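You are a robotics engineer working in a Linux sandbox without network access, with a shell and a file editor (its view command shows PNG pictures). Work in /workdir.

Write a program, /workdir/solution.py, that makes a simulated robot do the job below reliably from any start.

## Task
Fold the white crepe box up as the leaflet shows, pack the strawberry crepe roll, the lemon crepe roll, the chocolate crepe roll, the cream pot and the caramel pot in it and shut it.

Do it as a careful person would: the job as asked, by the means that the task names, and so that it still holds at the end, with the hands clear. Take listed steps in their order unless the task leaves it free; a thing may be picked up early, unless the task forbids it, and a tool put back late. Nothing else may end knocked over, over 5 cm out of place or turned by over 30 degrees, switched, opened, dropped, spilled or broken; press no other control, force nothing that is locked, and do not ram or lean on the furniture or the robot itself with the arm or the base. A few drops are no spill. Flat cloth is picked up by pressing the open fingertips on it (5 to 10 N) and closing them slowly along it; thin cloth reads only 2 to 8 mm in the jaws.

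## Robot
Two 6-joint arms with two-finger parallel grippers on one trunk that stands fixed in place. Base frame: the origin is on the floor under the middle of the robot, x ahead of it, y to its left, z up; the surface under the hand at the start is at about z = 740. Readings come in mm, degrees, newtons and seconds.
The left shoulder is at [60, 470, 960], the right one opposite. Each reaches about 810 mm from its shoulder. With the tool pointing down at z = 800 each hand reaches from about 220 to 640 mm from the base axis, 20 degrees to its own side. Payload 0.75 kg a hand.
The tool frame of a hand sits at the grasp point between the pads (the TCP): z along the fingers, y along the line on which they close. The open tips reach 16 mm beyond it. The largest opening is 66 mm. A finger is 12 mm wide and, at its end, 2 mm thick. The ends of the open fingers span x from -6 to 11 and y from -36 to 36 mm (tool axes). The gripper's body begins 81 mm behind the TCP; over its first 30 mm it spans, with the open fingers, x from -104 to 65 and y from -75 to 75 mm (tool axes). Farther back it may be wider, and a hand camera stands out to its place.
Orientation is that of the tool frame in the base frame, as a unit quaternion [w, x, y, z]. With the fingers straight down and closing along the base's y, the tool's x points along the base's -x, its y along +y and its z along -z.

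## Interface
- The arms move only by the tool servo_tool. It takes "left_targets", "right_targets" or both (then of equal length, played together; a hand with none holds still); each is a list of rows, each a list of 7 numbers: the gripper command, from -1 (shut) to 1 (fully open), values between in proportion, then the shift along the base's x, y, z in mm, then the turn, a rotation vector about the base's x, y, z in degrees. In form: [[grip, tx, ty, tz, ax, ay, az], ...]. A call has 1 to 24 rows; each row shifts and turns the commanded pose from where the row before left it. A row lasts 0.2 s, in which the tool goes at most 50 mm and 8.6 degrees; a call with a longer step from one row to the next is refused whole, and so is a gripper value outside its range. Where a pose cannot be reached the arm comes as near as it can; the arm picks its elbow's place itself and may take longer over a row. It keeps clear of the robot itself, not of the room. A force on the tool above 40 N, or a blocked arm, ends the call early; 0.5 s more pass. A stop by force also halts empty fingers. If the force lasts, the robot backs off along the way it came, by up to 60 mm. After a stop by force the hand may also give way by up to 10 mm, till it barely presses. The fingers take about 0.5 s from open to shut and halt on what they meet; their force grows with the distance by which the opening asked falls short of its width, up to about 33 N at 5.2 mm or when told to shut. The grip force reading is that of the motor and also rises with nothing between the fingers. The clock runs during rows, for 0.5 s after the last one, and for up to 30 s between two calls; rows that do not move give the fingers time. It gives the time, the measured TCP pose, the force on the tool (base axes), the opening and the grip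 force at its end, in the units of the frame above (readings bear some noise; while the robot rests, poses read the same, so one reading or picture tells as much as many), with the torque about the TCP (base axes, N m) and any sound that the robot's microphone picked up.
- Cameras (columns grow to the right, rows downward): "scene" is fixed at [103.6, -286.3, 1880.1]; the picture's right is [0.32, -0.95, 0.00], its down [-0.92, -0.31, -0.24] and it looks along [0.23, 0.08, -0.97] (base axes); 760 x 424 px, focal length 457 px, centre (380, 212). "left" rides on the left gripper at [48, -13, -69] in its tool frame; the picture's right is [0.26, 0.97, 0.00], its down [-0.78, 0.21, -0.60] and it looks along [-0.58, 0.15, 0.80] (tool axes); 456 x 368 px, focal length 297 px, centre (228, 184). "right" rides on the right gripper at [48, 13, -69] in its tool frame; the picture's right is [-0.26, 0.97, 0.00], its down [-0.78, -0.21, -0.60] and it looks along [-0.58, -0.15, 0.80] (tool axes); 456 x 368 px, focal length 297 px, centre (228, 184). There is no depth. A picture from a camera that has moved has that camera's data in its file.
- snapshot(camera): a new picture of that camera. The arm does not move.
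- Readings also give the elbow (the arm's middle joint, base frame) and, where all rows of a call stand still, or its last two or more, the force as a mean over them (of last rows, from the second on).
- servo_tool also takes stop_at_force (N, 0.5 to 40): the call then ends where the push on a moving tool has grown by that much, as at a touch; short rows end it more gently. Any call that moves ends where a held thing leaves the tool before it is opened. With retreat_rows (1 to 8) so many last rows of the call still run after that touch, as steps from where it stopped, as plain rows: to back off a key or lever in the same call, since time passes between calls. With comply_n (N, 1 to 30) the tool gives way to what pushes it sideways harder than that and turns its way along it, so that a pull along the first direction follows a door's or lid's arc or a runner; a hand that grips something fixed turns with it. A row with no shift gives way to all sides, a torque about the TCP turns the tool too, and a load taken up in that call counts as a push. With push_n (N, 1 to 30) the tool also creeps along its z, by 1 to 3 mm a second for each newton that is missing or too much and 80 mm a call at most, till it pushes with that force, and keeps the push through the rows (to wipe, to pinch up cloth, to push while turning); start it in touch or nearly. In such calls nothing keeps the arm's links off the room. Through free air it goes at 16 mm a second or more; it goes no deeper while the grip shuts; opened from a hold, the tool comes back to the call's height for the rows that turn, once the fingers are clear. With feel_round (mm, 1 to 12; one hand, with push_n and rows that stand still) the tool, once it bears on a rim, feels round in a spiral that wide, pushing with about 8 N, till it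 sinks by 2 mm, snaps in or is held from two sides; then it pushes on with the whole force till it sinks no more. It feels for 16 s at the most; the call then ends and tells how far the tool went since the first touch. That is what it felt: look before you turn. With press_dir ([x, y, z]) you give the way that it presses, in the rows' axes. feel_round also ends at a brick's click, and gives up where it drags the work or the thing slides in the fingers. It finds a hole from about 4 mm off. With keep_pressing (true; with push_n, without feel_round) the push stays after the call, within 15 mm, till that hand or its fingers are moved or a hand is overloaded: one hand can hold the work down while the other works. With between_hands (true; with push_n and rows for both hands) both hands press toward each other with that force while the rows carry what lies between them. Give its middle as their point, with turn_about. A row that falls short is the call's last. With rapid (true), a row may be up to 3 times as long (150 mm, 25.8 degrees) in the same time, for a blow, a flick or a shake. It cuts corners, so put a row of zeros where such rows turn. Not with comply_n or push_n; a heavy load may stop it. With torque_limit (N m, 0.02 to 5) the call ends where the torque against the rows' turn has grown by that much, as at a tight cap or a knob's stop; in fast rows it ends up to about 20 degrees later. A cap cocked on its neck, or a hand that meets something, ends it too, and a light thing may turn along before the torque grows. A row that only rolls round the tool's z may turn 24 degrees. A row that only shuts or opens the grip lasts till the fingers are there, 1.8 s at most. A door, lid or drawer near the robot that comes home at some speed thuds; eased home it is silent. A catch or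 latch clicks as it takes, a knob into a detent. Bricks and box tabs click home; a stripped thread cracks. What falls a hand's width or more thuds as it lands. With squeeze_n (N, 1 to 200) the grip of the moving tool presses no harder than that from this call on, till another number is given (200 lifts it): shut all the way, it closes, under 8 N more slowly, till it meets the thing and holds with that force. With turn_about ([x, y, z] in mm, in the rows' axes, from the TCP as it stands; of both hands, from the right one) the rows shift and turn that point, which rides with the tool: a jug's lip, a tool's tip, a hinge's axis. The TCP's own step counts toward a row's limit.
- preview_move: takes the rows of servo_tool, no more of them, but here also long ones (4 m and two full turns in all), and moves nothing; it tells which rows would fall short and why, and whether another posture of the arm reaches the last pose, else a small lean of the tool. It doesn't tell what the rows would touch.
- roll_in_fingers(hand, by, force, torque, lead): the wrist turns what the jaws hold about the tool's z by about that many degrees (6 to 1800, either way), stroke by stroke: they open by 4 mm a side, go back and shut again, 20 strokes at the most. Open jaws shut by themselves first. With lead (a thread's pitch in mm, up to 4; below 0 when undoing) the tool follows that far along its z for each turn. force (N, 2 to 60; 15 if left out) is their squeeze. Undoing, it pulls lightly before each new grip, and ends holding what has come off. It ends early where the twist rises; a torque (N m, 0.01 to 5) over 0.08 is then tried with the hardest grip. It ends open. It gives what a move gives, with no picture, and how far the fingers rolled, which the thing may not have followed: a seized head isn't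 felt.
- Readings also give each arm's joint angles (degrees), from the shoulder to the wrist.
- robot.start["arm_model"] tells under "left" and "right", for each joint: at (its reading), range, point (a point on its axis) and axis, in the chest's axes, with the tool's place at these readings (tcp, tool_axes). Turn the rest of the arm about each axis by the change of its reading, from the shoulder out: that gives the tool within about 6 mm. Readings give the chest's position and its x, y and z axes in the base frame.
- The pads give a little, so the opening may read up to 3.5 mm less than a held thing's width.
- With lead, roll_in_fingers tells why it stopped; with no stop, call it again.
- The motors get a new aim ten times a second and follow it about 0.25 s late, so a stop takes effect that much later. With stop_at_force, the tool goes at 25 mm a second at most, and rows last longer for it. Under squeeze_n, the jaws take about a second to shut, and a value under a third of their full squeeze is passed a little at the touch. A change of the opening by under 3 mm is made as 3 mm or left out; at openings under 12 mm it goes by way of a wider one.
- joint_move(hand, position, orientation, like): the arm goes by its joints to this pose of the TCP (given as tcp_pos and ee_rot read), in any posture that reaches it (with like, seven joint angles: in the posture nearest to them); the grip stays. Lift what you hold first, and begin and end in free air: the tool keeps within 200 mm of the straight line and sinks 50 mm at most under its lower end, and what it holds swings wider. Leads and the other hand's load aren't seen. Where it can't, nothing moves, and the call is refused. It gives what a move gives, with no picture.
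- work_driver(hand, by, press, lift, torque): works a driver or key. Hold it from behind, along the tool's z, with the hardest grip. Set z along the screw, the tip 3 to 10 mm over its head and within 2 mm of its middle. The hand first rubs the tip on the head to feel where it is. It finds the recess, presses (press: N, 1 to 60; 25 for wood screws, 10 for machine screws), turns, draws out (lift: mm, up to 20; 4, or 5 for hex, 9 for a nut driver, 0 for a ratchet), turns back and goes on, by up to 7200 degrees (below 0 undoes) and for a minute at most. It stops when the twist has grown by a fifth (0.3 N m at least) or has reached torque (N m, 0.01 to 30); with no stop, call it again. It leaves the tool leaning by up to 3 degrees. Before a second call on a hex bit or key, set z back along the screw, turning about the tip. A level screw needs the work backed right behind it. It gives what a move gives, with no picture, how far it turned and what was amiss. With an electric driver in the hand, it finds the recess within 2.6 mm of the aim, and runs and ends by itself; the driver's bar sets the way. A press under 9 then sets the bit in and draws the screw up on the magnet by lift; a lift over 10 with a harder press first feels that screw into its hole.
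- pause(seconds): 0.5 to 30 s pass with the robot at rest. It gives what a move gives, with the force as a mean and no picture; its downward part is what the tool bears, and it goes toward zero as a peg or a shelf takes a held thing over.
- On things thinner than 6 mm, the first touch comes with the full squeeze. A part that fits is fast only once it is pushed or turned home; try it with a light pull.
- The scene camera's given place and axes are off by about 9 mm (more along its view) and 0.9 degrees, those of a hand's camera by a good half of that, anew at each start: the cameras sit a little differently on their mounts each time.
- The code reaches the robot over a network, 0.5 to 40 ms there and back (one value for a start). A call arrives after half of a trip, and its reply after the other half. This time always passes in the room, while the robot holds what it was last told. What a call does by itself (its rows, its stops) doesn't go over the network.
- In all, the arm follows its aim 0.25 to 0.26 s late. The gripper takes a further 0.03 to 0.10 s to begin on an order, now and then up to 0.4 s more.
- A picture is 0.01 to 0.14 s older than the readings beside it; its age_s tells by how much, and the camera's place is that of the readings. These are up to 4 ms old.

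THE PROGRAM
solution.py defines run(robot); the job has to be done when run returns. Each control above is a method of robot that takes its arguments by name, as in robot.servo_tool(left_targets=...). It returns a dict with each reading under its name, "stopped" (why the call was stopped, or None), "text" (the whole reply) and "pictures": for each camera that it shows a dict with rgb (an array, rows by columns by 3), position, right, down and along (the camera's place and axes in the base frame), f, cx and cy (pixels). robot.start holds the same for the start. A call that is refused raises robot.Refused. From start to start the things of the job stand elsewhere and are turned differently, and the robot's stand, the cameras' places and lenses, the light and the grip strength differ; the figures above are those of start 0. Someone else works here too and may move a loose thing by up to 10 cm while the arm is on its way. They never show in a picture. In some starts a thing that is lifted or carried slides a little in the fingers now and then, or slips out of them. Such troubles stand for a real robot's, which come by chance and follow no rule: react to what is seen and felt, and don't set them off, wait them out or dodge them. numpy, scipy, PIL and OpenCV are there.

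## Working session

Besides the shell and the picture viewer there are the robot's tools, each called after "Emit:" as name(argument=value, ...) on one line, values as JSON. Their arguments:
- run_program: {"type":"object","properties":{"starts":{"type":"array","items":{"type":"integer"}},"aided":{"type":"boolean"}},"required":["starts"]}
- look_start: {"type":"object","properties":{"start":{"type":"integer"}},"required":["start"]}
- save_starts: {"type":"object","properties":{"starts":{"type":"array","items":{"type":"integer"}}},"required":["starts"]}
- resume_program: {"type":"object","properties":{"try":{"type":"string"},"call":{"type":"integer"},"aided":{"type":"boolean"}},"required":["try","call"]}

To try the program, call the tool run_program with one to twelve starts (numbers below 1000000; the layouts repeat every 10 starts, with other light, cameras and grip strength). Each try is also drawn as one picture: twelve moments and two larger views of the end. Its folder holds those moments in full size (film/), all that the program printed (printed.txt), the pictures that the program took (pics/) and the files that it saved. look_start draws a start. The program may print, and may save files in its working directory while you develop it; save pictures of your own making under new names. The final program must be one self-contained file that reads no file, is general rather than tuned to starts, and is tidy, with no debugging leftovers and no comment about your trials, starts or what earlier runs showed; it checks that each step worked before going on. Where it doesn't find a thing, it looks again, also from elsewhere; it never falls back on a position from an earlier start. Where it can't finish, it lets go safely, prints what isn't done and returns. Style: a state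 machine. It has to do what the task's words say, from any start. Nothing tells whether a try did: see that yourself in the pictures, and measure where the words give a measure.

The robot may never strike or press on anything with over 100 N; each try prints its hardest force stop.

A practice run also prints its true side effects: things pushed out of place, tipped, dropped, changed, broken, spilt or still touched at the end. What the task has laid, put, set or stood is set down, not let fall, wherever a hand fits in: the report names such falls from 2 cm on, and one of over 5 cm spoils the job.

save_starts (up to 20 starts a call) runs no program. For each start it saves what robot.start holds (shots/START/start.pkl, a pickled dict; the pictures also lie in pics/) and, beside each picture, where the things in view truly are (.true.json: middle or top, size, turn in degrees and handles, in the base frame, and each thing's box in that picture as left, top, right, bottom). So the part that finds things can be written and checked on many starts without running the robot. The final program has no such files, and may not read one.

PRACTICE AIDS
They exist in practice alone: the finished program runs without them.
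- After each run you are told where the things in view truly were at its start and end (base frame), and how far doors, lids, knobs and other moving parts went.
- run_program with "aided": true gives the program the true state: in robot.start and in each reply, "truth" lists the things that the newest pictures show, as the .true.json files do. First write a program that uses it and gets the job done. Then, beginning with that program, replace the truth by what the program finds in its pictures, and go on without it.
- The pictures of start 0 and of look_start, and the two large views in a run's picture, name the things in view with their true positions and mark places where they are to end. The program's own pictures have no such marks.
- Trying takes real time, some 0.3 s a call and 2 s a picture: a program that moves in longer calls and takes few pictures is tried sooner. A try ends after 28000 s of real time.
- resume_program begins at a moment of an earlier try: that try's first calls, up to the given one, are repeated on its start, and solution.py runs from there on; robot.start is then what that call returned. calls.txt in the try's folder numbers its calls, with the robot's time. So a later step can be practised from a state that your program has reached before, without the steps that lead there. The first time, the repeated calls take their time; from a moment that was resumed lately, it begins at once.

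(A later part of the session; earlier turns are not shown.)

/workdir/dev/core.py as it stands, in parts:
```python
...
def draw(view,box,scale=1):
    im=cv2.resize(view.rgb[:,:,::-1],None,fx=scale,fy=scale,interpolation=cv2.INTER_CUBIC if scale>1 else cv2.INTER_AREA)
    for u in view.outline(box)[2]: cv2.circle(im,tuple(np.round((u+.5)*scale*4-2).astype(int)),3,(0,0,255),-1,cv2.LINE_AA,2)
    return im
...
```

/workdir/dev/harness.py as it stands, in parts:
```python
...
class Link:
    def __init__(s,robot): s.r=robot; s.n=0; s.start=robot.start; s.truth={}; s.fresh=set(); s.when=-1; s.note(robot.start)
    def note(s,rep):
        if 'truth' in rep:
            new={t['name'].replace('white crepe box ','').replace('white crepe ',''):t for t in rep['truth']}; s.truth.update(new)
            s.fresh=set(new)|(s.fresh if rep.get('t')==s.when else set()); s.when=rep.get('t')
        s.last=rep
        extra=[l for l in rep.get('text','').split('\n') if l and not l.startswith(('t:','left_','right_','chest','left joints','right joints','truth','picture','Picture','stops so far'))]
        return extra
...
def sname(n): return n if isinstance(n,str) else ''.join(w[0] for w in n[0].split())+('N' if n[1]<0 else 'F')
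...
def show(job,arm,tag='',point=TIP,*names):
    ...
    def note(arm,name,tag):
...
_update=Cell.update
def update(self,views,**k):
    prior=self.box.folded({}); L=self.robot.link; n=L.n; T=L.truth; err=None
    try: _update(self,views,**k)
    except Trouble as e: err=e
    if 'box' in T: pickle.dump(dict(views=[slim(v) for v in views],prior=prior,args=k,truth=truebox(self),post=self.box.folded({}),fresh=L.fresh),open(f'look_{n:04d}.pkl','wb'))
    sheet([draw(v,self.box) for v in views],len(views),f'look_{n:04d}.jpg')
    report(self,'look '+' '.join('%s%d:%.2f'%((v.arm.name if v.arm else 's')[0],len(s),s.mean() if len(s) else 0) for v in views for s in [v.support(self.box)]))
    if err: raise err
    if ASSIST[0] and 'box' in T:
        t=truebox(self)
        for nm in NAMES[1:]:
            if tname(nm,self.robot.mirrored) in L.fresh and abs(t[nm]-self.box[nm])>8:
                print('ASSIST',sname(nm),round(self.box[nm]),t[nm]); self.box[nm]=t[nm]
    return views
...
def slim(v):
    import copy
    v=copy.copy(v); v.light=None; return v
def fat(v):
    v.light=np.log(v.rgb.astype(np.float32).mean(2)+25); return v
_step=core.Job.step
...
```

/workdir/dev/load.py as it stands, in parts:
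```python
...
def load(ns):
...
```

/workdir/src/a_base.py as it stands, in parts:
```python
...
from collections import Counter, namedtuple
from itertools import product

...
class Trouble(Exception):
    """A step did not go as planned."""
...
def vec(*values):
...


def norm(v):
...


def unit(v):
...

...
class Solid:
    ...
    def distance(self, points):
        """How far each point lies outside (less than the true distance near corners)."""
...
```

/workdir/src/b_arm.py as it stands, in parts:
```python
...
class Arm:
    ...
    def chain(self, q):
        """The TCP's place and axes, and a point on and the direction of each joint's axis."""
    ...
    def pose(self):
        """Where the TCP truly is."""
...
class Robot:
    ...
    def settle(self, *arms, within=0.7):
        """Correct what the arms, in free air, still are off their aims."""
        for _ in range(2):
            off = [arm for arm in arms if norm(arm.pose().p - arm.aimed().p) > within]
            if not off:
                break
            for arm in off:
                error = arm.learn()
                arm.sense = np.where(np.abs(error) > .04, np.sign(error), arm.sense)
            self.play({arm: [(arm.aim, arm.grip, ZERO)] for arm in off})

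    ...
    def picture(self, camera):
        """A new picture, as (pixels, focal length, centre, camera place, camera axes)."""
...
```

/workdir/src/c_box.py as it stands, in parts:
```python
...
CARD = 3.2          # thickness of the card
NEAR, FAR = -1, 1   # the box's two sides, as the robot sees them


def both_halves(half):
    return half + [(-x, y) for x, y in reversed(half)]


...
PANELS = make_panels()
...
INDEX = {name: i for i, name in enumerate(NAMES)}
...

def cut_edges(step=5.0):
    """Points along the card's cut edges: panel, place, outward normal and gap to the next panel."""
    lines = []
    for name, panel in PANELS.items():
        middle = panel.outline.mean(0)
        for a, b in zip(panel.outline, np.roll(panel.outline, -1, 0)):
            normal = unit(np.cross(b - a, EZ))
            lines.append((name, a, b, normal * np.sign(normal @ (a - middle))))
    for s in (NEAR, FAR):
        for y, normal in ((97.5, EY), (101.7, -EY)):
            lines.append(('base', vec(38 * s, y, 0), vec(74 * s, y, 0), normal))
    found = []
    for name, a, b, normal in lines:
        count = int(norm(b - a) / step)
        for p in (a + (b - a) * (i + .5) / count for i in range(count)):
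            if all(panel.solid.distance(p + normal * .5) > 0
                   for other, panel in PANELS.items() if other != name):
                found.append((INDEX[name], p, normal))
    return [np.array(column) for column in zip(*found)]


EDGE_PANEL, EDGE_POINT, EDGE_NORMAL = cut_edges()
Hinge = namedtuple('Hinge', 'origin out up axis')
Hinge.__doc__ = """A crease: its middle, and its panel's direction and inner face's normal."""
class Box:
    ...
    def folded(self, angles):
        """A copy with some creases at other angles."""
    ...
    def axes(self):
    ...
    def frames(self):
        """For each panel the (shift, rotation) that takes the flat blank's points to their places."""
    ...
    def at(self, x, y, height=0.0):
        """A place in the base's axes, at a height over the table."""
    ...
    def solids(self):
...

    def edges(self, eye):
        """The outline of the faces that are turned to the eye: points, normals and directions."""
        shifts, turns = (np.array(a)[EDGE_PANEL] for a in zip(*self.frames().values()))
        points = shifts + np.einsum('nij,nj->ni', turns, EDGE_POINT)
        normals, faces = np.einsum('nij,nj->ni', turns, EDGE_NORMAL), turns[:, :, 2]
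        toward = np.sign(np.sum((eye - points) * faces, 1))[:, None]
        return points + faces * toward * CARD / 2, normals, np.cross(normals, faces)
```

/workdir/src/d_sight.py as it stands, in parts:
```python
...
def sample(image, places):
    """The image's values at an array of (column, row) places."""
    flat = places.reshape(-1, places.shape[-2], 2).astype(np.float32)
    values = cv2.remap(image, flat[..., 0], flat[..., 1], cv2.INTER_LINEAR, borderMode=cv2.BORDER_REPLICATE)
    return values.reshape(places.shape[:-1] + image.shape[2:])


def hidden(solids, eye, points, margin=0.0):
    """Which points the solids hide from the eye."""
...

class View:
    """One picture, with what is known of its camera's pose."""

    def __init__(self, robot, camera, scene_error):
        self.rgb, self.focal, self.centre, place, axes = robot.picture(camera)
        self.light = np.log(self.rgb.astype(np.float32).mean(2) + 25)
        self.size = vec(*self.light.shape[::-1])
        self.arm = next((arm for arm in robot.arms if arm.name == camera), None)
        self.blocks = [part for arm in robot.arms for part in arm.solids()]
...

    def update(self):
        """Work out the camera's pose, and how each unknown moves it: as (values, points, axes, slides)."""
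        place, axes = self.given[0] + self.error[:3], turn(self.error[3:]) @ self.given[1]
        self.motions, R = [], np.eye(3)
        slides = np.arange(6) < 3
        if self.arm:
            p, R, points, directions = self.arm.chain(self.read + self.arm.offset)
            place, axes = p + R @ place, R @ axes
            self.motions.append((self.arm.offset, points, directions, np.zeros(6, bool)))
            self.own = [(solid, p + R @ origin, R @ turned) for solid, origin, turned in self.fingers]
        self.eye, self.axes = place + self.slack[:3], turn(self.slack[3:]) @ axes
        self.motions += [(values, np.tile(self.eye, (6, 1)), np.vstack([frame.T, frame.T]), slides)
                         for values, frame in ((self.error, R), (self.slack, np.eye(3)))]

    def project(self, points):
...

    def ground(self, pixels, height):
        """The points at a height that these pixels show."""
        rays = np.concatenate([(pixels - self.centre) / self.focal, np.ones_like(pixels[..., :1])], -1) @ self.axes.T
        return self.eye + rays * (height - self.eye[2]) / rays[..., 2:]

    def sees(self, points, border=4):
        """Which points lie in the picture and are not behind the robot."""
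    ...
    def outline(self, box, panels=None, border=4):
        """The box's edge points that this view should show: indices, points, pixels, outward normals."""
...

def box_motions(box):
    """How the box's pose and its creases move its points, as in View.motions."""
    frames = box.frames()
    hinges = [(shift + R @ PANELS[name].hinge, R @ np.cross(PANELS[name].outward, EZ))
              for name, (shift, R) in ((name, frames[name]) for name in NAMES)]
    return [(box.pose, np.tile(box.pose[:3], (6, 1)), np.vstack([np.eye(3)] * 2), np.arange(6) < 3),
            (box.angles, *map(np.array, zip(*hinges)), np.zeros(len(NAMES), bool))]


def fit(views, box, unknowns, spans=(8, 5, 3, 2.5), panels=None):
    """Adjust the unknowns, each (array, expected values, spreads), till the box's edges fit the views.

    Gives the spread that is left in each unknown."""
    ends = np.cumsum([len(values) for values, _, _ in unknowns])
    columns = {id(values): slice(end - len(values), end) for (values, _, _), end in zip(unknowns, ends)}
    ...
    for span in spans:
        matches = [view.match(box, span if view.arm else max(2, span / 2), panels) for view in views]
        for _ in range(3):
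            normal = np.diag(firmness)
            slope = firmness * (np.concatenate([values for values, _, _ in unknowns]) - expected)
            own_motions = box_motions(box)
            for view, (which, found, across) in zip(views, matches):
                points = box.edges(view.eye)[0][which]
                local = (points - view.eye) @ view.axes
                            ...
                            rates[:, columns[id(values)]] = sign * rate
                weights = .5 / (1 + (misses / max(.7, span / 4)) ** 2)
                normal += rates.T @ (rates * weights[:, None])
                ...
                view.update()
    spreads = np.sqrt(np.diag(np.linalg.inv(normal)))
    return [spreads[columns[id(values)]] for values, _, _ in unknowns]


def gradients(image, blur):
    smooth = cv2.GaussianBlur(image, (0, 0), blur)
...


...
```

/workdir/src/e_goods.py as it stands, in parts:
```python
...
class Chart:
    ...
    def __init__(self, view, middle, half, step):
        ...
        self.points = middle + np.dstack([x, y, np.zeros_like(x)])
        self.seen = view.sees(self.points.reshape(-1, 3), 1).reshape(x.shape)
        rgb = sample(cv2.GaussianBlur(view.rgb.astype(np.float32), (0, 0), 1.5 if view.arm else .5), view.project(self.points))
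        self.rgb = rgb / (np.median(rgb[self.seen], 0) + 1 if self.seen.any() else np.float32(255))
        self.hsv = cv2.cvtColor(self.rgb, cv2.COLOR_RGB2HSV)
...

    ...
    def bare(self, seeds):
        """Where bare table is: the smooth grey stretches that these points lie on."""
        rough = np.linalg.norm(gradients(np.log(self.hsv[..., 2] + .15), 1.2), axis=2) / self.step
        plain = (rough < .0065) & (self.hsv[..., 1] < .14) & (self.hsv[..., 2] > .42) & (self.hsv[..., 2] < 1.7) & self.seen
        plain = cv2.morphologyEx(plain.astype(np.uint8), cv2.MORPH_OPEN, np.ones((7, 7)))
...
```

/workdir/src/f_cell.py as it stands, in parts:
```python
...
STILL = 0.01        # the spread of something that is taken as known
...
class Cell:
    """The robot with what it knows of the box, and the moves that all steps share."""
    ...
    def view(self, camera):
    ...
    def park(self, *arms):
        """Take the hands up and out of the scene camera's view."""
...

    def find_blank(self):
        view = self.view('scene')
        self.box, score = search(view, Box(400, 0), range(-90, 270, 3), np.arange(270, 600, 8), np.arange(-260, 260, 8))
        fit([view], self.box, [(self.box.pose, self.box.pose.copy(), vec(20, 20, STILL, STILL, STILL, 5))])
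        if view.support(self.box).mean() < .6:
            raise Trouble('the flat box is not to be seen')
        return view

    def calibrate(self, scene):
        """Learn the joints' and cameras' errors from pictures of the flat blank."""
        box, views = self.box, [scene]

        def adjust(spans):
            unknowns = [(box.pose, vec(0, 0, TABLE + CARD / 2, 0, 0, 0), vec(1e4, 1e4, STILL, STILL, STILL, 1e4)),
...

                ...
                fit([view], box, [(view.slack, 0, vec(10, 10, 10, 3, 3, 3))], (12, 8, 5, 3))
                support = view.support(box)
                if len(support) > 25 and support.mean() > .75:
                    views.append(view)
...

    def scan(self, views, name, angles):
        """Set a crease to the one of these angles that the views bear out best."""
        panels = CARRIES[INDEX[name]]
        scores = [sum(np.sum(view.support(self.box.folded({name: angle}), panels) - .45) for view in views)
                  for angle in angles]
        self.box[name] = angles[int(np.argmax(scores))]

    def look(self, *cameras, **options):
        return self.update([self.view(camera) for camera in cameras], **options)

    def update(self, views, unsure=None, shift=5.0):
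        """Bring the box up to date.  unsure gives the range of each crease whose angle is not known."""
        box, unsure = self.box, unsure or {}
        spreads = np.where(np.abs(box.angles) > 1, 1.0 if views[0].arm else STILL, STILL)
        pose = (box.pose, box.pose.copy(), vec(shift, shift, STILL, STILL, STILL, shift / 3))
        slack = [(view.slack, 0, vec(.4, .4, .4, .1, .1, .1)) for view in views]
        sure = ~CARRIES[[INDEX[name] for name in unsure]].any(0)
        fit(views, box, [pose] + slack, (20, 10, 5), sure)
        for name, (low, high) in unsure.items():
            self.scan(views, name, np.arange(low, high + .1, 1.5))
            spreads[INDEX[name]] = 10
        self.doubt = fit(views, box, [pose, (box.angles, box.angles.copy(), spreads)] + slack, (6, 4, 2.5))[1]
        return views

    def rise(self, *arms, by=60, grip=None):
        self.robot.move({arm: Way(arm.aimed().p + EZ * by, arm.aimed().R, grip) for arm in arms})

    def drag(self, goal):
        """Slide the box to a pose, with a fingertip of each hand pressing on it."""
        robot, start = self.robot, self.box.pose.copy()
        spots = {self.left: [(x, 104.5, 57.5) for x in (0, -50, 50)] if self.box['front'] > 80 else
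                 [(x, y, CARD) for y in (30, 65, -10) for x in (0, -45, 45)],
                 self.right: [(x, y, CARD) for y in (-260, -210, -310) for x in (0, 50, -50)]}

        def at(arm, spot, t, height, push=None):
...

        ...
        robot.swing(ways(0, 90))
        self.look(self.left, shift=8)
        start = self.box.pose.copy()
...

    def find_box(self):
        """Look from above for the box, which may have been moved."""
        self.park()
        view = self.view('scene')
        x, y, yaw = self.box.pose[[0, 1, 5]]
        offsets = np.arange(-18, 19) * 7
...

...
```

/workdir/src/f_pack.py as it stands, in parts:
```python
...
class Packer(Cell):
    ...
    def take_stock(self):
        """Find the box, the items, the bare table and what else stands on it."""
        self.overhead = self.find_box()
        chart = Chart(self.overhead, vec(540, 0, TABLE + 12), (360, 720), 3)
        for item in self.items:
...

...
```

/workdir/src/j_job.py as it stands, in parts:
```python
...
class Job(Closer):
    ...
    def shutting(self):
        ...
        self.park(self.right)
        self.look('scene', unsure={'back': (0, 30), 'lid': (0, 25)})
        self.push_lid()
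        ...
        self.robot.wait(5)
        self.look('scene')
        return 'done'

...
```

View /workdir/tmp/m1.png

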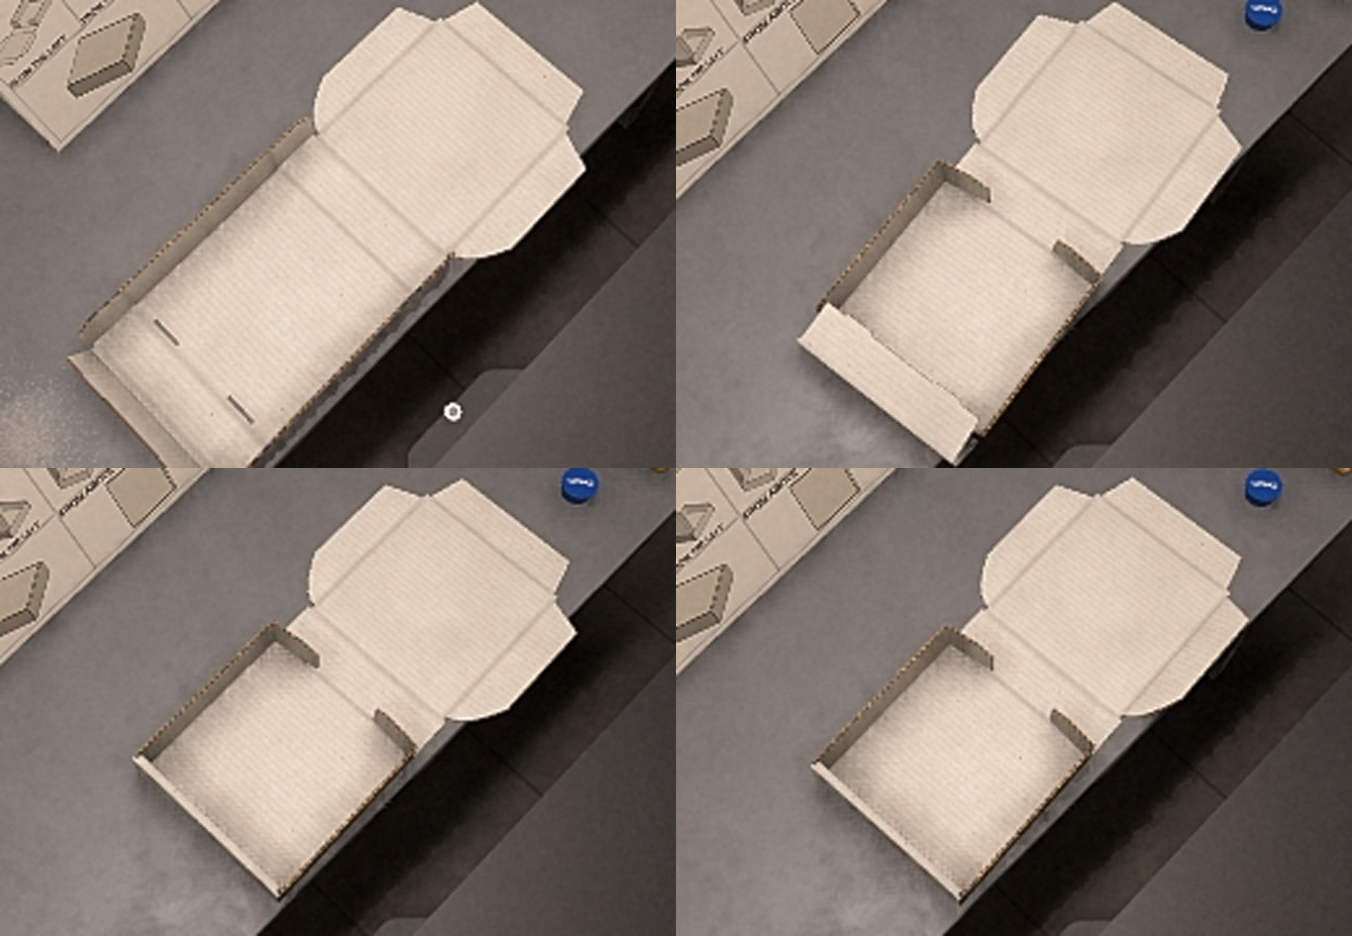

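```bash
cd /workdir; mkdir -p old; cp -r src old/src_101; python3 - <<'E'
import re
s=open('src/c_box.py').read()
s=s.replace("""both_halves(
            [(98, 166.3), (95.7, 216.6), (72.5, 216.6), (72.5, 219.7), (39.5, 219.7), (39.5, 216.6)])),""","both_halves([(98, 166.3), (95.7, 216.6)])),")
a=s.index('def cut_edges'); b=s.index("Hinge = namedtuple")
s=s[:a]+'''SLOT_MIDDLE, SLOT_HALF = vec(56, 99.6), vec(18, 2.1)
LINE = 1.7          # half the width of the line that marks a crease


def trace_blank(step=7.0):
    """The panels' bounding planes, each with whether it is creased, and points along all edges and lines."""
    planes, lines = [], []
    for name, panel in PANELS.items():
        own = [(0, 0, s, -CARD / 2, 0) for s in (1, -1)]
        for a, b in zip(panel.outline, np.roll(panel.outline, -1, 0)):
            normal = unit(np.cross(b - a, EZ))
            normal *= np.sign(normal @ (a - panel.outline.mean(0)))
            creased = any(other.solid.distance((a + b) / 2 + normal / 2) < 0 for other in PANELS.values())
            own.append((*normal, -normal @ a, creased))
            lines += [(name, a + shift, b + shift) for shift in (EZ * CARD / 2 - normal * LINE * creased, -EZ * CARD / 2)]
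        planes.append(own + own[:1] * (11 - len(own)))
    for side, edge in product((NEAR, FAR), (-1, 1)):
        lines.append(('base', *(vec(*(SLOT_MIDDLE + SLOT_HALF * (end, edge)) * (side, 1), CARD / 2) for end in (-1, 1))))
    points = [(INDEX[name], a + (b - a) * (i + .5) / count, unit(b - a))
              for name, a, b in lines for count in [round(norm(b - a) / step)] for i in range(count)]
    return [np.array(planes, float).transpose(1, 0, 2)] + [np.array(column) for column in zip(*points)]


PLANES, EDGE_PANEL, EDGE_POINT, EDGE_TANGENT = trace_blank()
'''+s[b:]
a=s.index('    def edges(self, eye)')
s=s[:a]+'''    def placing(self):
        """The frames as two arrays."""
        return [np.array(column) for column in zip(*self.frames().values())]

    def edges(self, which):
        """The places and directions of these edge points."""
        shifts, turns = (column[EDGE_PANEL[which]] for column in self.placing())
        return [shifts + np.einsum('nij,nj->ni', turns, EDGE_POINT[which]), np.einsum('nij,nj->ni', turns, EDGE_TANGENT[which])]

    def tints(self, eye, rays):
        """How much lighter and warmer than the table it looks along each ray."""
        shifts, turns = self.placing()
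        normals = np.einsum('pij,mpj->mpi', turns, PLANES[..., :3])
        heights = np.sum(normals * (eye - shifts), 2, keepdims=True) + PLANES[..., 3:4] + 1e-6
        nearness = (normals / -heights).astype(np.float32) @ rays.T.astype(np.float32)
        fronts = nearness + (heights < 0).astype(np.float32)
        enter, leave = fronts.min(0), (nearness - (heights > 0).astype(np.float32)).max(0)
        enter *= enter > np.maximum(leave, 0)
        each, panel = np.arange(len(rays)), enter.argmax(0)
        plane, met = fronts[:, panel, each].argmin(0), enter[panel, each]
        spot = np.einsum('ni,nij->nj', eye + rays / np.maximum(met, 1e-6)[:, None] - shifts[panel], turns[panel])
        own = PLANES[:, panel]
        line = (plane == 0) & np.any(own[..., 4] * (np.sum(own[..., :3] * spot, 2) + own[..., 3] > -LINE), 0)
        tints = SHADE + np.clip(normals[plane, panel, 2:], 0, 1) * (LIT - SHADE) - line[:, None] * SCORE
        tints[(plane > 1) & (own[plane, each, 4] == 0)] = CUT
        slot = np.all(np.abs(np.column_stack([np.abs(spot[:, 0]), spot[:, 1]]) - SLOT_MIDDLE) < SLOT_HALF, 1)
        self.dbg = (met > 0, plane, line, normals[plane, panel, 2], (plane > 1) & (own[plane, each, 4] == 0))
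        return tints * ((met > 0) & ~slot)[:, None]
'''
s=s.replace("NEAR, FAR = -1, 1   # the box's two sides, as the robot sees them\n","""NEAR, FAR = -1, 1   # the box's two sides, as the robot sees them

# Lightness and warmth, beyond the table's, of level card, upright card and cut edges, and what a crease takes off.
LIT, SHADE, CUT, SCORE = vec(.5, .25), vec(0, .35), vec(-.1, 1.2), vec(.12, 0)
""")
open('src/c_box.py','w').write(s)
E
cat > tmp/v2.py <<'E'
import sys; sys.path.insert(0,'/workdir/dev')
from harness import *
import glob
rows=[]
for run in sorted(glob.glob('runs/101_*')):
    fs=sorted(glob.glob(run+'/look_*.pkl')); R=[]
    for f in fs[:45]:
        d=pickle.load(open(f,'rb')); b=d['post']
        if np.abs(b.angles-d['truth'].angles).max()>5: continue
        for v in d['views']:
            px=np.random.rand(6000,2)*(v.size-2)+.5
            if not v.arm: px=v.project(b.at(0,-90))+(np.random.rand(6000,2)-.5)*250
            px=px[v.sees(v.ground(px,TABLE))]
            rays=np.column_stack([(px-v.centre)/v.focal,np.ones(len(px))])@v.axes.T
            t=time.time(); b.tints(v.eye,rays); dt=time.time()-t
            hit,plane,line,nz,cut=b.dbg
            rgb=sample(v.rgb.astype(np.float32),px[None])[0]
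            L=np.log(rgb.mean(1)+25); W=np.log((rgb[:,0]+25)/(rgb[:,2]+25))
            g=v.ground(px,TABLE); tab=~hit&(g[:,0]>310)&(g[:,0]<560)
            if tab.sum()<100 or (hit&(nz>.97)).sum()<100: continue
            l0,w0=np.median(L[tab]),np.median(W[tab])
            o=[bool(v.arm)]
            for m in (hit&(nz>.97)&~line&~cut,hit&(nz>.97)&line,hit&~cut&(nz>.75)&(nz<.95),hit&~cut&(nz>.4)&(nz<.75),hit&~cut&(nz<.4),hit&cut&(nz>.7),hit&cut&(nz<.4),~hit&(g[:,0]<170)):
                o+=[np.median(L[m])-l0,np.median(W[m])-w0] if m.sum()>8 else [np.nan]*2
            R.append(o)
    R=np.array(R,float); np.set_printoptions(precision=2)
    for h in (0,1): print(run[-6:],h,np.nanmedian(R[R[:,0]==h],0)[1:])
print(dt,len(rays),len(EDGE_POINT))
E
python3 -W ignore tmp/v2.py
```

```text
start0 0 [ 0.48  0.07  0.4   0.07  0.46  0.07 -0.2   0.11 -0.01  0.11  0.01  0.16  0.29  0.06 -0.33  0.02]
start0 1 [ 0.55  0.08  0.45  0.08  0.44  0.09   nan   nan  0.1   0.1  -0.34  0.17  0.01  0.07 -0.64 -0.06]
start1 0 [ 0.51  0.07  0.43  0.08   nan   nan   nan   nan  0.01  0.11  0.11  0.14  0.24  0.06 -0.43  0.02]
start1 1 [ 0.52  0.08  0.42  0.08  0.35  0.09   nan   nan  0.18  0.11 -0.3   0.28 -0.04  0.1  -1.04  0.05]
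start2 0 [ 0.53  0.08  0.44  0.08  0.48  0.08   nan   nan  0.21  0.1   0.15  0.13  0.26  0.07 -0.15  0.02]
start2 1 [ 0.55  0.09  0.45  0.08  0.41  0.1    nan   nan  0.33  0.11 -0.26  0.28   nan   nan   nan   nan]
start3 0 [ 0.48  0.07  0.4   0.08  0.44  0.08   nan   nan  0.02  0.11  0.1   0.13   nan   nan -0.32  0.02]
start3 1 [ 0.44  0.08  0.36  0.08  0.25  0.09   nan   nan  0.05  0.12 -0.39  0.26 -0.77  0.16 -1.53 -0.02]
start5 0 [ 0.52  0.08  0.44  0.08   nan   nan   nan   nan  0.09  0.11  0.05  0.16   nan   nan -0.12  0.03]
start5 1 [ 0.4   0.08  0.39  0.08  0.37  0.08   nan   nan  0.25  0.09 -0.15  0.2  -0.19  0.08   nan   nan]
start8 0 [ 0.48  0.08  0.4   0.08   nan   nan -0.22  0.07  0.12  0.11  0.09  0.16  0.32  0.08 -0.24  0.03]
start8 1 [ 0.4   0.07  0.35  0.07  0.51  0.08   nan   nan  0.1   0.1  -0.39  0.2    nan   nan   nan   nan]
0.008275747299194336 6000 1932
```

```bash
cd /workdir; python3 - <<'E'
s=open('src/c_box.py').read()
s=s.replace("vec(.5, .25), vec(0, .35), vec(-.1, 1.2), vec(.12, 0)","vec(.5, .24), vec(.08, .33), vec(-.3, .75), vec(.11, 0)")
s=s.replace("        self.dbg = (met > 0, plane, line, normals[plane, panel, 2], (plane > 1) & (own[plane, each, 4] == 0))\n","")
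open('src/c_box.py','w').write(s)

s=open('src/d_sight.py').read()
a=s.index('class View'); b=s.index('    def update(self)')
s=s[:a]+'''def tint_image(rgb):
    """A picture's lightness and warmth."""
    rgb = rgb.astype(np.float32) + 25
    return np.dstack([np.log(rgb.mean(2)), 3 * cv2.GaussianBlur(np.log(rgb[..., 0] / rgb[..., 2]), (0, 0), .7)])


Outline = namedtuple('Outline', 'which points pixels across contrast')
Outline.__doc__ = """Edge points in a view: indices, places, pixels, normals and the change of tint across each."""


class View:
    """One picture, with what is known of its camera's pose."""

    def __init__(self, robot, camera, scene_error):
        self.rgb, self.focal, self.centre, place, axes = robot.picture(camera)
        self.tints = tint_image(self.rgb)
        self.size = vec(*self.rgb.shape[1::-1])
        self.arm = next((arm for arm in robot.arms if arm.name == camera), None)
        self.slack = np.zeros(6)        # what is left of the camera's error in this picture alone
        self.given, self.error = (place, axes), scene_error
        self.width = 1.0                # how far, in pixels, an edge's two sides lie from it
        if self.arm:
            self.read = self.arm.read.copy()
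            p, R = self.arm.chain(self.read)[:2]
            self.given, self.error, self.width = (R.T @ (place - p), R.T @ axes), self.arm.mount, 1.7
        self.update()
        grid = np.dstack(np.meshgrid(*(np.arange(3, size + 3, 6) for size in self.size)))
        ends = self.eye + 1300 * self.rays(grid.reshape(-1, 2))
        covered = hidden([part for arm in robot.arms if arm is not self.arm for part in arm.solids()], self.eye, ends, 9)
        if self.arm:
            covered |= hidden(self.arm.solids()[len(BODY):-2], self.eye, ends, 3.5)
        self.clear = ~covered.reshape(grid.shape[:2])

'''+s[b:]
s=s.replace("            self.own = [(solid, p + R @ origin, R @ turned) for solid, origin, turned in self.fingers]\n","")
a=s.index('    def ground(self'); b=s.index('def box_motions')
s=s[:a]+'''    def rays(self, pixels):
        return np.concatenate([(pixels - self.centre) / self.focal, np.ones_like(pixels[..., :1])], -1) @ self.axes.T

    def ground(self, pixels, height):
        """The points at a height that these pixels show."""
        rays = self.rays(pixels)
        return self.eye + rays * (height - self.eye[2]) / rays[..., 2:]

    def shows(self, pixels):
        """Which of these pixels lie in the picture and not on the robot."""
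        cells = (pixels.clip(0, self.size - 1) / 6).astype(int)
        return np.all((pixels > 2) & (pixels < self.size - 3), -1) & self.clear[cells[..., 1], cells[..., 0]]

    def outline(self, box, panels=None, beyond=0):
        """The edges of the box that this view should show, and those so many pixels beyond its border."""
        which = np.arange(len(EDGE_PANEL)) if panels is None else np.nonzero(panels[EDGE_PANEL])[0]
        points, tangents = box.edges(which)
        pixels = self.project(points)
        keep = self.shows(pixels) | np.all(np.abs(pixels - self.size / 2) < self.size / 2 + beyond, 1) & (beyond > 0)
        keep &= (points - self.eye) @ self.axes[:, 2] > 25
        which, points, pixels = which[keep], points[keep], pixels[keep]
        along = self.project(points + tangents[keep]) - pixels
        across = along[:, ::-1] * vec(1, -1) / (np.linalg.norm(along, axis=1, keepdims=True) + 1e-9)
        sides = box.tints(self.eye, self.rays(np.vstack([pixels - across * self.width / 2, pixels + across * self.width / 2])))
        contrast = sides[:len(which)] - sides[len(which):]
        keep = np.linalg.norm(contrast, axis=1) > (.1 if self.arm else .15)
        return Outline(*(column[keep] for column in (which, points, pixels, across, contrast)))

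    def steps(self, outline, pixels):
        """How much the tint changes, in the way that it should, if the edges lie at these pixels."""
        side = outline.across * self.width
        change = sample(self.tints, pixels - side) - sample(self.tints, pixels + side)
        return np.sum(change * outline.contrast, -1) / np.linalg.norm(outline.contrast, axis=1)

    def match(self, box, span, panels=None):
        """Look for the box's edges within span pixels: indices, found pixels, normals and weights."""
        outline = self.outline(box, panels)
        offsets = np.linspace(-span, span, 25)
        steps = self.steps(outline, outline.pixels + outline.across * offsets[:, None, None])
        best = (np.minimum(steps, .25 + .2 * steps) * (1 - .4 * (offsets[:, None] / span) ** 2)).argmax(0)
        weights = np.clip(steps.max(0) / .25, 0, 1) ** 2 * (best > 0) * (best < len(offsets) - 1)
        return outline.which, outline.pixels + outline.across * offsets[best, None], outline.across, weights

    def support(self, box, panels=None, span=1.0):
        """For each edge point in view, how far the picture bears it out (0 to 1), and how much that counts."""
        outline = self.outline(box, panels)
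        expected = np.minimum(np.linalg.norm(outline.contrast, axis=1), .45)
        offsets = np.linspace(-span, span, 5)[:, None, None] * self.width
        steps = self.steps(outline, outline.pixels + outline.across * offsets).max(0)
        return np.clip(2 * steps / expected, 0, 1), expected / .45

    def agreement(self, box, panels=None):
        """How well the picture bears the box out, from 0 to 1."""
        support, weights = self.support(box, panels)
        return support @ weights / (weights.sum() + 3)


'''+s[b:]
s=s.replace("""    flat = places.reshape(-1, places.shape[-2], 2).astype(np.float32)
""","""    if not places.size:
        return np.zeros(places.shape[:-1] + image.shape[2:])
    flat = places.reshape(-1, places.shape[-2], 2).astype(np.float32)
""")
s=s.replace("for view, (which, found, across) in zip(views, matches):\n                points = box.edges(view.eye)[0][which]","for view, (which, found, across, trust) in zip(views, matches):\n                points = box.edges(which)[0]")
s=s.replace("weights = .5 / (1 + (misses / max(.7, span / 4)) ** 2)","weights = .5 * trust / view.width ** 2 / (1 + (misses / max(.7, span / 4)) ** 2)")
s=s.replace("""    Gives the spread that is left in each unknown.\"\"\"""","""    \"\"\"""").replace("fit the views.\n\n    \"\"\"","fit the views.\"\"\"")
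s=s.replace("""    spreads = np.sqrt(np.diag(np.linalg.inv(normal)))
    return [spreads[columns[id(values)]] for values, _, _ in unknowns]
""","")
s=s.replace("for _ in range(3):\n            normal","for _ in range(2):\n            normal")
a=s.index('def gradients')
s=s[:a]+'''def blurred(view, blur):
    """The same view, made to show its edges from farther off."""
    soft = copy(view)
    soft.tints = cv2.GaussianBlur(view.tints, (0, 0), blur)
    return soft


def search(view, box, yaws, reach, step, panels=None):
    """The best yaw and place, within reach, for the box as it is folded."""
    soft, best = blurred(view, step / 6), (-np.inf, None)
    ticks = np.arange(-(reach // step), reach // step + 1) * step
    shifts = np.array([(x, y, 0) for x in ticks for y in ticks])
    for yaw in yaws:
        trial = box.folded({})
        trial.pose[5] = yaw
        outline = view.outline(trial, panels, 200 if reach > 50 else 0)
        outline = Outline(*(column[::len(column) // 130 + 1] for column in outline))
        pixels = view.project(outline.points + shifts[:, None])
        scores = np.sum(np.clip(soft.steps(outline, pixels) / .13, -.3, 1) * view.shows(pixels), 1) / (len(outline.which) + 5)
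        if scores.max() > best[0]:
            trial.pose[:3] += shifts[scores.argmax()]
            best = (scores.max(), trial.pose)
    box.pose[:] = best[1]


def align(view, box):
    """Turn a hand's view, by its slack, till the box's edges roughly fit."""
    soft = blurred(view, 2)
    shifts = np.array([(a, b) for a in range(-45, 46, 3) for b in range(-45, 46, 3)], float)
    start, best = view.axes.copy(), (-np.inf, view.slack[3:].copy())
    for roll in np.arange(-6, 6.1, 1.5):
        view.slack[3:] = start[:, 2] * roll
        view.update()
        outline = view.outline(box, beyond=30)
        pixels = outline.pixels + shifts[:, None]
        scores = np.sum(np.clip(soft.steps(outline, pixels), -.06, .2) * view.shows(pixels), 1)
        scores *= 1 - .1 * np.sum(shifts ** 2, 1) / 45 ** 2
        if scores.max() > best[0]:
            du, dv = np.degrees(shifts[scores.argmax()] / view.focal) * .85
            best = (scores.max(), start @ vec(dv, -du, roll))
    view.slack[3:] = best[1]
    view.update()
'''
open('src/d_sight.py','w').write(s)
s=open('src/a_base.py').read()
s=s.replace("from itertools import product","from copy import copy\nfrom itertools import product")
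open('src/a_base.py','w').write(s)
s=open('src/e_goods.py').read()
s=s.replace("""        self.seen = view.sees(self.points.reshape(-1, 3), 1).reshape(x.shape)
        rgb = sample(cv2.GaussianBlur(view.rgb.astype(np.float32), (0, 0), 1.5 if view.arm else .5), view.project(self.points))
""","""        pixels = view.project(self.points)
        self.seen = view.shows(pixels) & ((self.points - view.eye) @ view.axes[:, 2] > 25)
        rgb = sample(cv2.GaussianBlur(view.rgb.astype(np.float32), (0, 0), 1.5 if view.arm else .5), pixels)
""")
s=s.replace("""        rough = np.linalg.norm(gradients(np.log(self.hsv[..., 2] + .15), 1.2), axis=2) / self.step
""","""        smooth = cv2.GaussianBlur(np.log(self.hsv[..., 2] + .15), (0, 0), 1.2)
        rough = np.hypot(cv2.Sobel(smooth, cv2.CV_32F, 1, 0), cv2.Sobel(smooth, cv2.CV_32F, 0, 1)) / 8 / self.step
""")
open('src/e_goods.py','w').write(s)
E
cat dev/load.py; python3 - <<'E'
import pickle,sys
sys.path.insert(0,'/workdir/dev')
from harness import *
d=pickle.load(open('/workdir/runs/101_start3/look_0176.pkl','rb')); print(d['views'][0].__dict__.keys(), d['args'])
E
```

```text
import glob,os
def source():
    return '\n\n'.join(open(f).read() for f in sorted(glob.glob('/workdir/src/[a-z]_*.py')))
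def load(ns):
    for f in sorted(glob.glob('/workdir/src/[a-z]_*.py')): exec(compile(open(f).read(),f,'exec'),ns)
dict_keys(['rgb', 'focal', 'centre', 'light', 'size', 'arm', 'blocks', 'slack', 'read', 'given', 'error', 'fingers', 'motions', 'own', 'eye', 'axes']) {'unsure': {('side', 1): (0, np.float64(32.22093946228736))}}
```

```bash
cd /workdir; python3 - <<'E'
s=open('src/f_cell.py').read()
a=s.index('    def find_blank'); b=s.index('    def calibrate')
s=s[:a]+'''    def find_blank(self):
        view, self.box = self.view('scene'), Box(430, 0)
        search(view, self.box, [*range(-48, 49, 3), *range(132, 229, 3)], 230, 9)
        fit([view], self.box, [self.free_pose(20)], (8, 5, 3))
        if view.agreement(self.box) < .6:
            raise Trouble('the flat box is not to be seen')
        return view

    def free_pose(self, shift):
        """The box's pose on the table, as an unknown for a fit."""
        return self.box.pose, self.box.pose.copy(), vec(shift, shift, STILL, STILL, STILL, shift / 3)

'''+s[b:]
s=s.replace("""                support = view.support(box)
                if len(support) > 25 and support.mean() > .75:""","""                if view.agreement(box) > .65:""")
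a=s.index('    def scan('); b=s.index('    def rise(')
s=s[:a]+'''    def scan(self, views, name, angles):
        """Set a crease to the one of these angles that the views bear out best."""
        def score(angle):
            box = self.box.folded({name: angle})
            return sum((support - .5) @ weights for support, weights in (view.support(box, CARRIES[INDEX[name]], 1.3) for view in views))

        self.box[name] = max(angles, key=score)

    def look(self, *arms, **options):
        """Bring the box up to date from the scene camera and these hands' cameras.  Gives the scene view."""
        return self.update([self.view(camera) for camera in ('scene', *arms)], **options)[0]

    def update(self, views, unsure=None):
        """Fit the box to the views.  unsure gives the range of each crease whose angle is not known."""
        box, scene, unsure = self.box, views[0], unsure or {}
        sure = ~CARRIES[[INDEX[name] for name in unsure]].any(0)
        before = box.pose.copy()
        for yaws, reach, step in ((np.arange(-4, 5, 2), 16, 4), (np.arange(-45, 46, 3), 140, 7)):
            box.pose[:] = before
            search(scene, box, before[5] + yaws, reach, step, sure)
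            fit([scene], box, [self.free_pose(8)], (6, 4), sure)
            if scene.agreement(box, sure) > .62:
                break
        spreads = np.where(np.abs(box.angles) > 1, 1.5, STILL)
        slack = [(view.slack, 0, vec(.5, .5, .5, .12, .12, .12) * (1 if view.arm else vec(3, 3, 3, .2, .2, .8))) for view in views]
        if views[1:]:
            fit(views, box, [self.free_pose(5)] + slack, (8, 5), sure)
        for name, (low, high) in unsure.items():
            self.scan(views, name, np.arange(low, high + .1, 2))
            spreads[INDEX[name]] = 10
        fit(views, box, [self.free_pose(5), (box.angles, box.angles.copy(), spreads)] + slack * (len(views) > 1), (6, 4, 3))
        return views

'''+s[b:]
a=s.index('    def find_box('); b=s.index('    def note(')
s=s[:a]+s[b:]
import re
s=re.sub(r", shift=\d+","",s)
open('src/f_cell.py','w').write(s)
for f in ('g_fold','h_lid','j_job','f_pack'):
    s=open(f'src/{f}.py').read()
    s=re.sub(r", shift=\d+","",s).replace("self.look('scene', ","self.look(").replace("self.look('scene')","self.look()")
    s=s.replace("        self.overhead = self.find_box()\n","        self.park()\n        self.overhead = self.look()\n").replace("                self.find_box()\n","                self.park()\n                self.look()\n")
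    open(f'src/{f}.py','w').write(s)
s=open('dev/harness.py').read()
s=s.replace("v=copy.copy(v); v.light=None; return v","v=copy.copy(v); v.tints=None; v.arm=copy.deepcopy(v.arm); v.error=v.arm.mount if v.arm else v.error.copy(); return v")
s=s.replace("""    v.light=np.log(v.rgb.astype(np.float32).mean(2)+25); return v""","""    v.tints=tint_image(v.rgb); v.slack[:]=0; v.width=1.7 if v.arm else 1.0; v.update()
    if not hasattr(v,'clear'):
        grid=np.dstack(np.meshgrid(*(np.arange(3,size+3,6) for size in v.size))); ends=v.eye+1300*v.rays(grid.reshape(-1,2))
        c=hidden(v.blocks,v.eye,ends,9)
        if v.arm: c|=hidden(v.own,v.eye,ends,3.5)
        v.clear=~c.reshape(grid.shape[:2])
    return v""")
s=s.replace("""'%s%d:%.2f'%((v.arm.name if v.arm else 's')[0],len(s),s.mean() if len(s) else 0) for v in views for s in [v.support(self.box)]""","""'%s%.2f'%((v.arm.name if v.arm else 's')[0],v.agreement(self.box)) for v in views""")
s=s.replace("def update(self,views,**k):","def update(self,views,**k):").replace("    import copy\n    v=copy.copy(v)","    import copy\n    v=copy.copy(v)")
open('dev/harness.py','w').write(s)
E
cat > tmp/v3.py <<'E'
import sys; sys.path.insert(0,'/workdir/dev')
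from harness import *
import harness,glob
rng=np.random.default_rng(0); T=[]
for run in sorted(glob.glob('runs/101_*')):
    out=[];last=None
    for f in sorted(glob.glob(run+'/look_*.pkl')):
        d=pickle.load(open(f,'rb')); v=d['views'][0]
        if v.arm: continue
        t=d['truth']
        if last is not None and np.allclose(last.pose,t.pose,atol=.5) and np.allclose(last.angles,t.angles,atol=2): continue
        last=t
        fat(v); c=Cell.__new__(Cell); c.box=t.folded({}); c.box.pose+=rng.uniform(-1,1,6)*vec(12,12,0,0,0,3)
        c.box.angles+=rng.normal(0,2,len(NAMES))*(t.angles>5)
        t0=time.time(); harness._update(c,[v]); T.append(time.time()-t0)
        out.append('%s %.1f %.1f %.1f a%.2f'%(f[-7:-4],*(c.box.pose-t.pose)[[0,1,5]],v.agreement(c.box)))
    print(run[-6:],' | '.join(out))
print(np.mean(T),np.max(T))
E
python3 -W ignore tmp/v3.py
```

```text
start0 032 -3.9 5.1 0.5 a0.98 | 181 -2.5 5.3 0.1 a0.98 | 223 -3.4 5.3 0.7 a0.94 | 331 -4.4 5.0 0.5 a0.96 | 444 -3.1 6.0 0.9 a0.92 | 508 -3.1 5.3 -0.0 a0.88 | 586 -2.6 5.3 0.4 a0.88
start1 032 -1.5 2.5 0.4 a0.98 | 154 -1.6 1.8 -0.2 a0.96 | 250 -2.2 1.5 0.0 a0.95 | 359 -3.6 2.3 0.3 a0.82 | 560 -1.6 2.5 0.8 a0.94 | 580 -1.8 2.4 0.6 a0.93 | 601 -1.5 4.6 0.5 a0.93 | 644 -2.2 3.1 -0.0 a0.92
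start2 033 -1.5 -3.1 -0.4 a0.98 | 186 -1.5 -2.4 -0.3 a0.98 | 235 -2.4 -3.2 -0.3 a0.98 | 250 -2.1 -3.3 -0.2 a0.98 | 327 -2.6 -2.9 -0.6 a0.97 | 373 -2.5 -3.1 -0.4 a0.88
start3 032 2.8 -1.3 -0.1 a0.99 | 143 2.5 -1.9 -0.3 a0.99 | 206 2.9 -1.8 -0.4 a0.96 | 304 1.5 -1.3 0.5 a0.95 | 333 2.2 -1.4 0.1 a0.97 | 446 2.0 -1.4 -0.3 a0.93 | 496 1.2 -2.2 0.5 a0.93 | 719 2.5 -1.0 0.5 a0.92 | 743 2.1 -1.8 -0.0 a0.94 | 778 0.9 -0.3 0.7 a0.92
start5 032 -2.8 4.7 1.1 a0.92 | 180 -4.6 3.4 0.9 a0.99 | 303 -4.7 4.5 0.5 a0.99 | 380 -3.5 3.8 0.9 a0.96 | 406 -2.6 4.1 0.8 a0.92 | 481 -2.9 4.6 1.1 a0.94
start8 032 3.1 0.0 -0.5 a0.80 | 165 2.1 -0.4 -0.6 a0.98 | 228 2.0 -0.6 -0.6 a0.90 | 288 0.9 -1.4 -0.5 a0.97 | 401 -0.1 0.3 -0.4 a0.90 | 463 0.4 0.6 -0.7 a0.92 | 542 0.0 0.9 -0.3 a0.89
0.08456729758869518 0.09534049034118652
```

```bash
cd /workdir; cat > tmp/v4.py <<'E'
import sys; sys.path.insert(0,'/workdir/dev')
from harness import *
import harness,glob
rng=np.random.default_rng(0); T=[]; E={}
for run in sorted(glob.glob('runs/101_*')):
    last=None; off=None
    for f in sorted(glob.glob(run+'/look_*.pkl')):
        d=pickle.load(open(f,'rb')); v=d['views'][0]; t=d['truth']
        if not v.arm:
            if last is not None and np.allclose(last.pose,t.pose,atol=.5) and np.allclose(last.angles,t.angles,atol=2): continue
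            last=t; fat(v)
            for n in NAMES[1:]:
                if n in('back','lid','rim') or (t[n]<3 and rng.random()<.7): continue
                c=Cell.__new__(Cell); c.box=t.folded({n:max(0,t[n]+rng.uniform(-20,20))}); 
                t0=time.time(); harness._update(c,[v],unsure={n:(max(0,t[n]-30),t[n]+30)}); T.append(time.time()-t0)
                E.setdefault('scene '+sname(n),[]).append((round(t[n]),round(c.box[n]-t[n])))
for k in sorted(E): print(k,' '.join('%d%+d'%e for e in sorted(E[k])))
print(np.mean(T),np.max(T))
E
python3 -W ignore tmp/v4.py
```

```text
scene beF -1+0 0-5 0-1 0-1 0+0 0+1 0+1 0+4 0+6 1-1 83-1 83-1 83-1 83+0 83+0 83+0 83+0 83+0 83+0 83+0 83+0 83+1 83+1 83+1 83+2 83+2 84-2 84-1 84+2
scene beN 0-2 0-1 0+0 0+0 0+2 0+5 0+6 82+0 82+1 83+0 83+1 83+1 83+2 83+2 83+3 83+4 84-3 84+1 84+1 84+1 85-3 85-3 85+3 85+3 85+4 85+4 85+4
scene feF -1-1 -1-1 -1-1 -1+0 -1+0 -1+0 -1+0 0+1 0+2 78+11 78+14 83+18 84+0 84+12 84+16 84+17 85-30 85+1 85+1 85+1 85+2 85+2 85+11 85+13 85+13 85+20 89-30 89-2 89+1
scene feN -1+3 0-3 0+1 0+1 0+1 0+4 0+5 0+6 66-1 83-30 83+0 83+0 83+0 83+0 83+12 83+12 83+15 84+1 84+2 84+3 85-28 85+2 85+11 85+14 86+12 86+14 86+21 89+4
scene flap 0-8 0+1 0+2 0+2 0+3 0+4 0+5 0+6 0+7 0+8 0+10 77-4 77-4 77-4 77-4
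scene front 0-1 0-1 0+1 0+2 0+2 0+2 0+3 0+3 1-3 1-2 1-1 1+0 35+2 37+1 38+2 48+1 51+2 51+2 52+1 52+2 52+2 52+2 52+2 52+4 52+4 52+5 85-33 90+1 90+1 90+1 90+2
scene inner 0-2 0-1 0+4 0+5 0+6 35-4 68-1 69-2 69-2 69-1 71-1 71+1 72-1 72+1 72+2 72+2 72+3 72+4 73-7 73-1 73+1 74-6 74-1 76+2 76+4 77+4 77+5 96+7 97+0 97+5 97+5 97+6
scene sF 0+1 0+2 18-4 79-1 80-2 80-1 80-1 80-1 81-1 81+1 82+0 82+0 82+0 82+0 83-1 83-1 83-1 83-1 83-1 83+0 83+0 83+0 83+22 83+23 83+24 83+25 83+28 84-1 84-1 84-1 84+0 84+18 84+22 85-1 87-8 89-2 89-1 89-1 89+0
scene sN 0+1 0+3 0+3 0+6 36-2 36-2 73-4 80-2 80-2 84-2 84-2 84-2 84-1 84-1 84-1 84+0 84+0 85-3 85-3 85-3 85-2 85-2 85-2 85-2 85-1 85-1 85-1 86-2 86-2 87-5 89-4 89-1 89-1 89-1
scene wF 0+5 0+5 0+7 0+7 0+9 0+9 0+10 0+10 0+10 0+12 0+35 1+8 1+11 1+12 98+5 98+5 98+6 98+6
scene wN 0-4 0-3 0-3 0-3 0-2 0-2 0-1 0+0 0+4 1-11 1-6 1-6 9-10 9-5 29-7 92-5 92-4 92-4 92-4
0.1245105322017226 0.21161580085754395
```

```bash
cd /workdir; cat > tmp/v5.py <<'E'
import sys; sys.path.insert(0,'/workdir/dev')
from harness import *
import harness,glob
rng=np.random.default_rng(0); T=[]; E={}; P=[]
def upd(c,views,unsure):
    box=c.box; sure=~CARRIES[[INDEX[n] for n in unsure]].any(0); prior=(box.pose,box.pose.copy(),vec(1.5,1.5,STILL,STILL,STILL,.4))
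    spreads=np.where(np.abs(box.angles)>1,1.5,STILL); slack=[(v.slack,0,vec(.5,.5,.5,.12,.12,.12)) for v in views]
    fit(views,box,[prior]+slack,(10,5),sure)
    for n,(lo,hi) in unsure.items(): c.scan(views,n,np.arange(lo,hi+.1,2)); spreads[INDEX[n]]=10
    fit(views,box,[prior,(box.angles,box.angles.copy(),spreads)]+slack,(6,4,3))
for run in sorted(glob.glob('runs/101_*')):
    off=None
    for f in sorted(glob.glob(run+'/look_*.pkl')):
        d=pickle.load(open(f,'rb')); V=[fat(v) for v in d['views']]; t=d['truth']; c=Cell.__new__(Cell)
        if not V[0].arm:
            c.box=t.folded({}); harness._update(c,V); off=c.box.pose-t.pose; continue
        un=d['args'].get('unsure',{}); c.box=t.folded({n:d['prior'][n] for n in un}); c.box.pose+=off+rng.normal(0,1,6)*vec(.7,.7,0,0,0,.2)
        t0=time.time(); upd(c,V,un); T.append(time.time()-t0)
        e=(c.box.pose-t.pose-off)[[0,1,5]]; ag=[v.agreement(c.box) for v in V]; P.append([*e,min(ag)])
        if np.abs(e).max()>3.5 or min(ag)<.55: print(f[9:],e,np.round(ag,2)*100)
        for n in un: E.setdefault(sname(n),[]).append((round(t[n]),round(c.box[n]-t[n])))
for k in sorted(E): print(k,' '.join('%d%+d'%e for e in sorted(E[k])))
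print(np.mean(T),np.max(T),np.std(P,0)*10,np.mean(P,0)*10)
E
python3 -W ignore tmp/v5.py
```

```text
start1/look_0356.pkl [0.5 0.3 0.3] [25.]
start1/look_0546.pkl [ 0.2  1.4 -0.3] [29.]
start3/look_0093.pkl [0.3 0.3 0.3] [48.]
start3/look_0268.pkl [-4.1  0.9  1. ] [95.]
start5/look_0239.pkl [-3.5  1.5  0. ] [96.]
start8/look_0392.pkl [-0.3 -0.4 -0.4] [25.]
beF 84+0 84+1 84+1 84+1 84+2
beN 83+1 84+0 84+3 85+1 85+2 86-1
feF 83+0 84+0 84+0 84+0 85+0
feN 83+0 83+0 84+0 85+0 85+0 86+0
flap 20+2 28+5 47-21 77-1
front 36+0 36+1 36+1 36+1 36+1 52+1 52+1 52+1 52+2 52+2 52+2 52+4 79-9 85-19 90+0
inner 17+1 19+2 20+0 20+1 21+0 21+1 22+0 24+2 30-2 34+0 34+1 34+1 35+0 68-1 69-1 69-1 71-1 72-1 74-1
sF 0+1 0+2 0+2 1+2 1+2 1+3 6+2 14+2 17+3 18+1 18+1 18+2 19+1 21+0 22-20 22-19 22+3 22+3 29+0 32+2 36+1 36+2 37+1 37+2 80+0 81+0 83+0 83+0 83+1 84+0
sN 14+3 16+2 20+1 21+2 22+1 27+1 27+1 33+0 33+1 34+1 36+2 80+5 84+5 84+5 85+0 85+2 85+4
wF 0+4 2+6 3+9 15+1 15+2 18-6 23+6 31+3 35-2 39+1 86-1 89+5 98-1
wN 9-6 9-4 9-4 9-4 9-3 9-3 9-3 9-2 9-1 9-1 9-1 10-4 11-3 12-3 14-3 22-2 26-1 29-2 36-1 82+7 86+1 93-1 96-1
0.052008755663607985 0.16892194747924805 [10.7  7.1  3.   1.1] [2.1 0.2 0.1 8.6]
```

```bash
cd /workdir; cat >> tmp/v5.py <<'E'
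E
sed -i 's/^        for n in un: E.setdefault.*/&\n        if any(abs(c.box[n]-t[n])>8 for n in un) or min(ag)<.5: I.append(draw(V[0],c.box)); print("pic",f[9:],[(sname(n),round(c.box[n]),t[n],un[n]) for n in un])/; s/^rng=/I=[]; rng=/' tmp/v5.py; echo 'sheet(I[:9],3)' >> tmp/v5.py; sed -i 's/view.outline(box)\[2\]/view.outline(box).pixels/' dev/core.py; python3 -W ignore tmp/v5.py | grep pic
```

```text
pic start1/look_0356.pkl [('front', 66, np.float64(84.9), (30, 92))]
pic start1/look_0546.pkl [('flap', 26, np.float64(47.2), (np.float64(20.992751037842588), np.float64(38.99275103784259)))]
pic start2/look_0156.pkl [('sF', 3, np.float64(22.3), (0, np.float64(13.944787161666195)))]
pic start3/look_0093.pkl []
pic start3/look_0862.pkl [('wF', 12, np.float64(3.0), (np.float64(0.912585206977381), np.float64(37.623019188065626)))]
pic start8/look_0123.pkl [('sF', 2, np.float64(22.3), (0, np.float64(11.999893067816378)))]
pic start8/look_0392.pkl [('front', 69, np.float64(78.6), (30, 92))]
```

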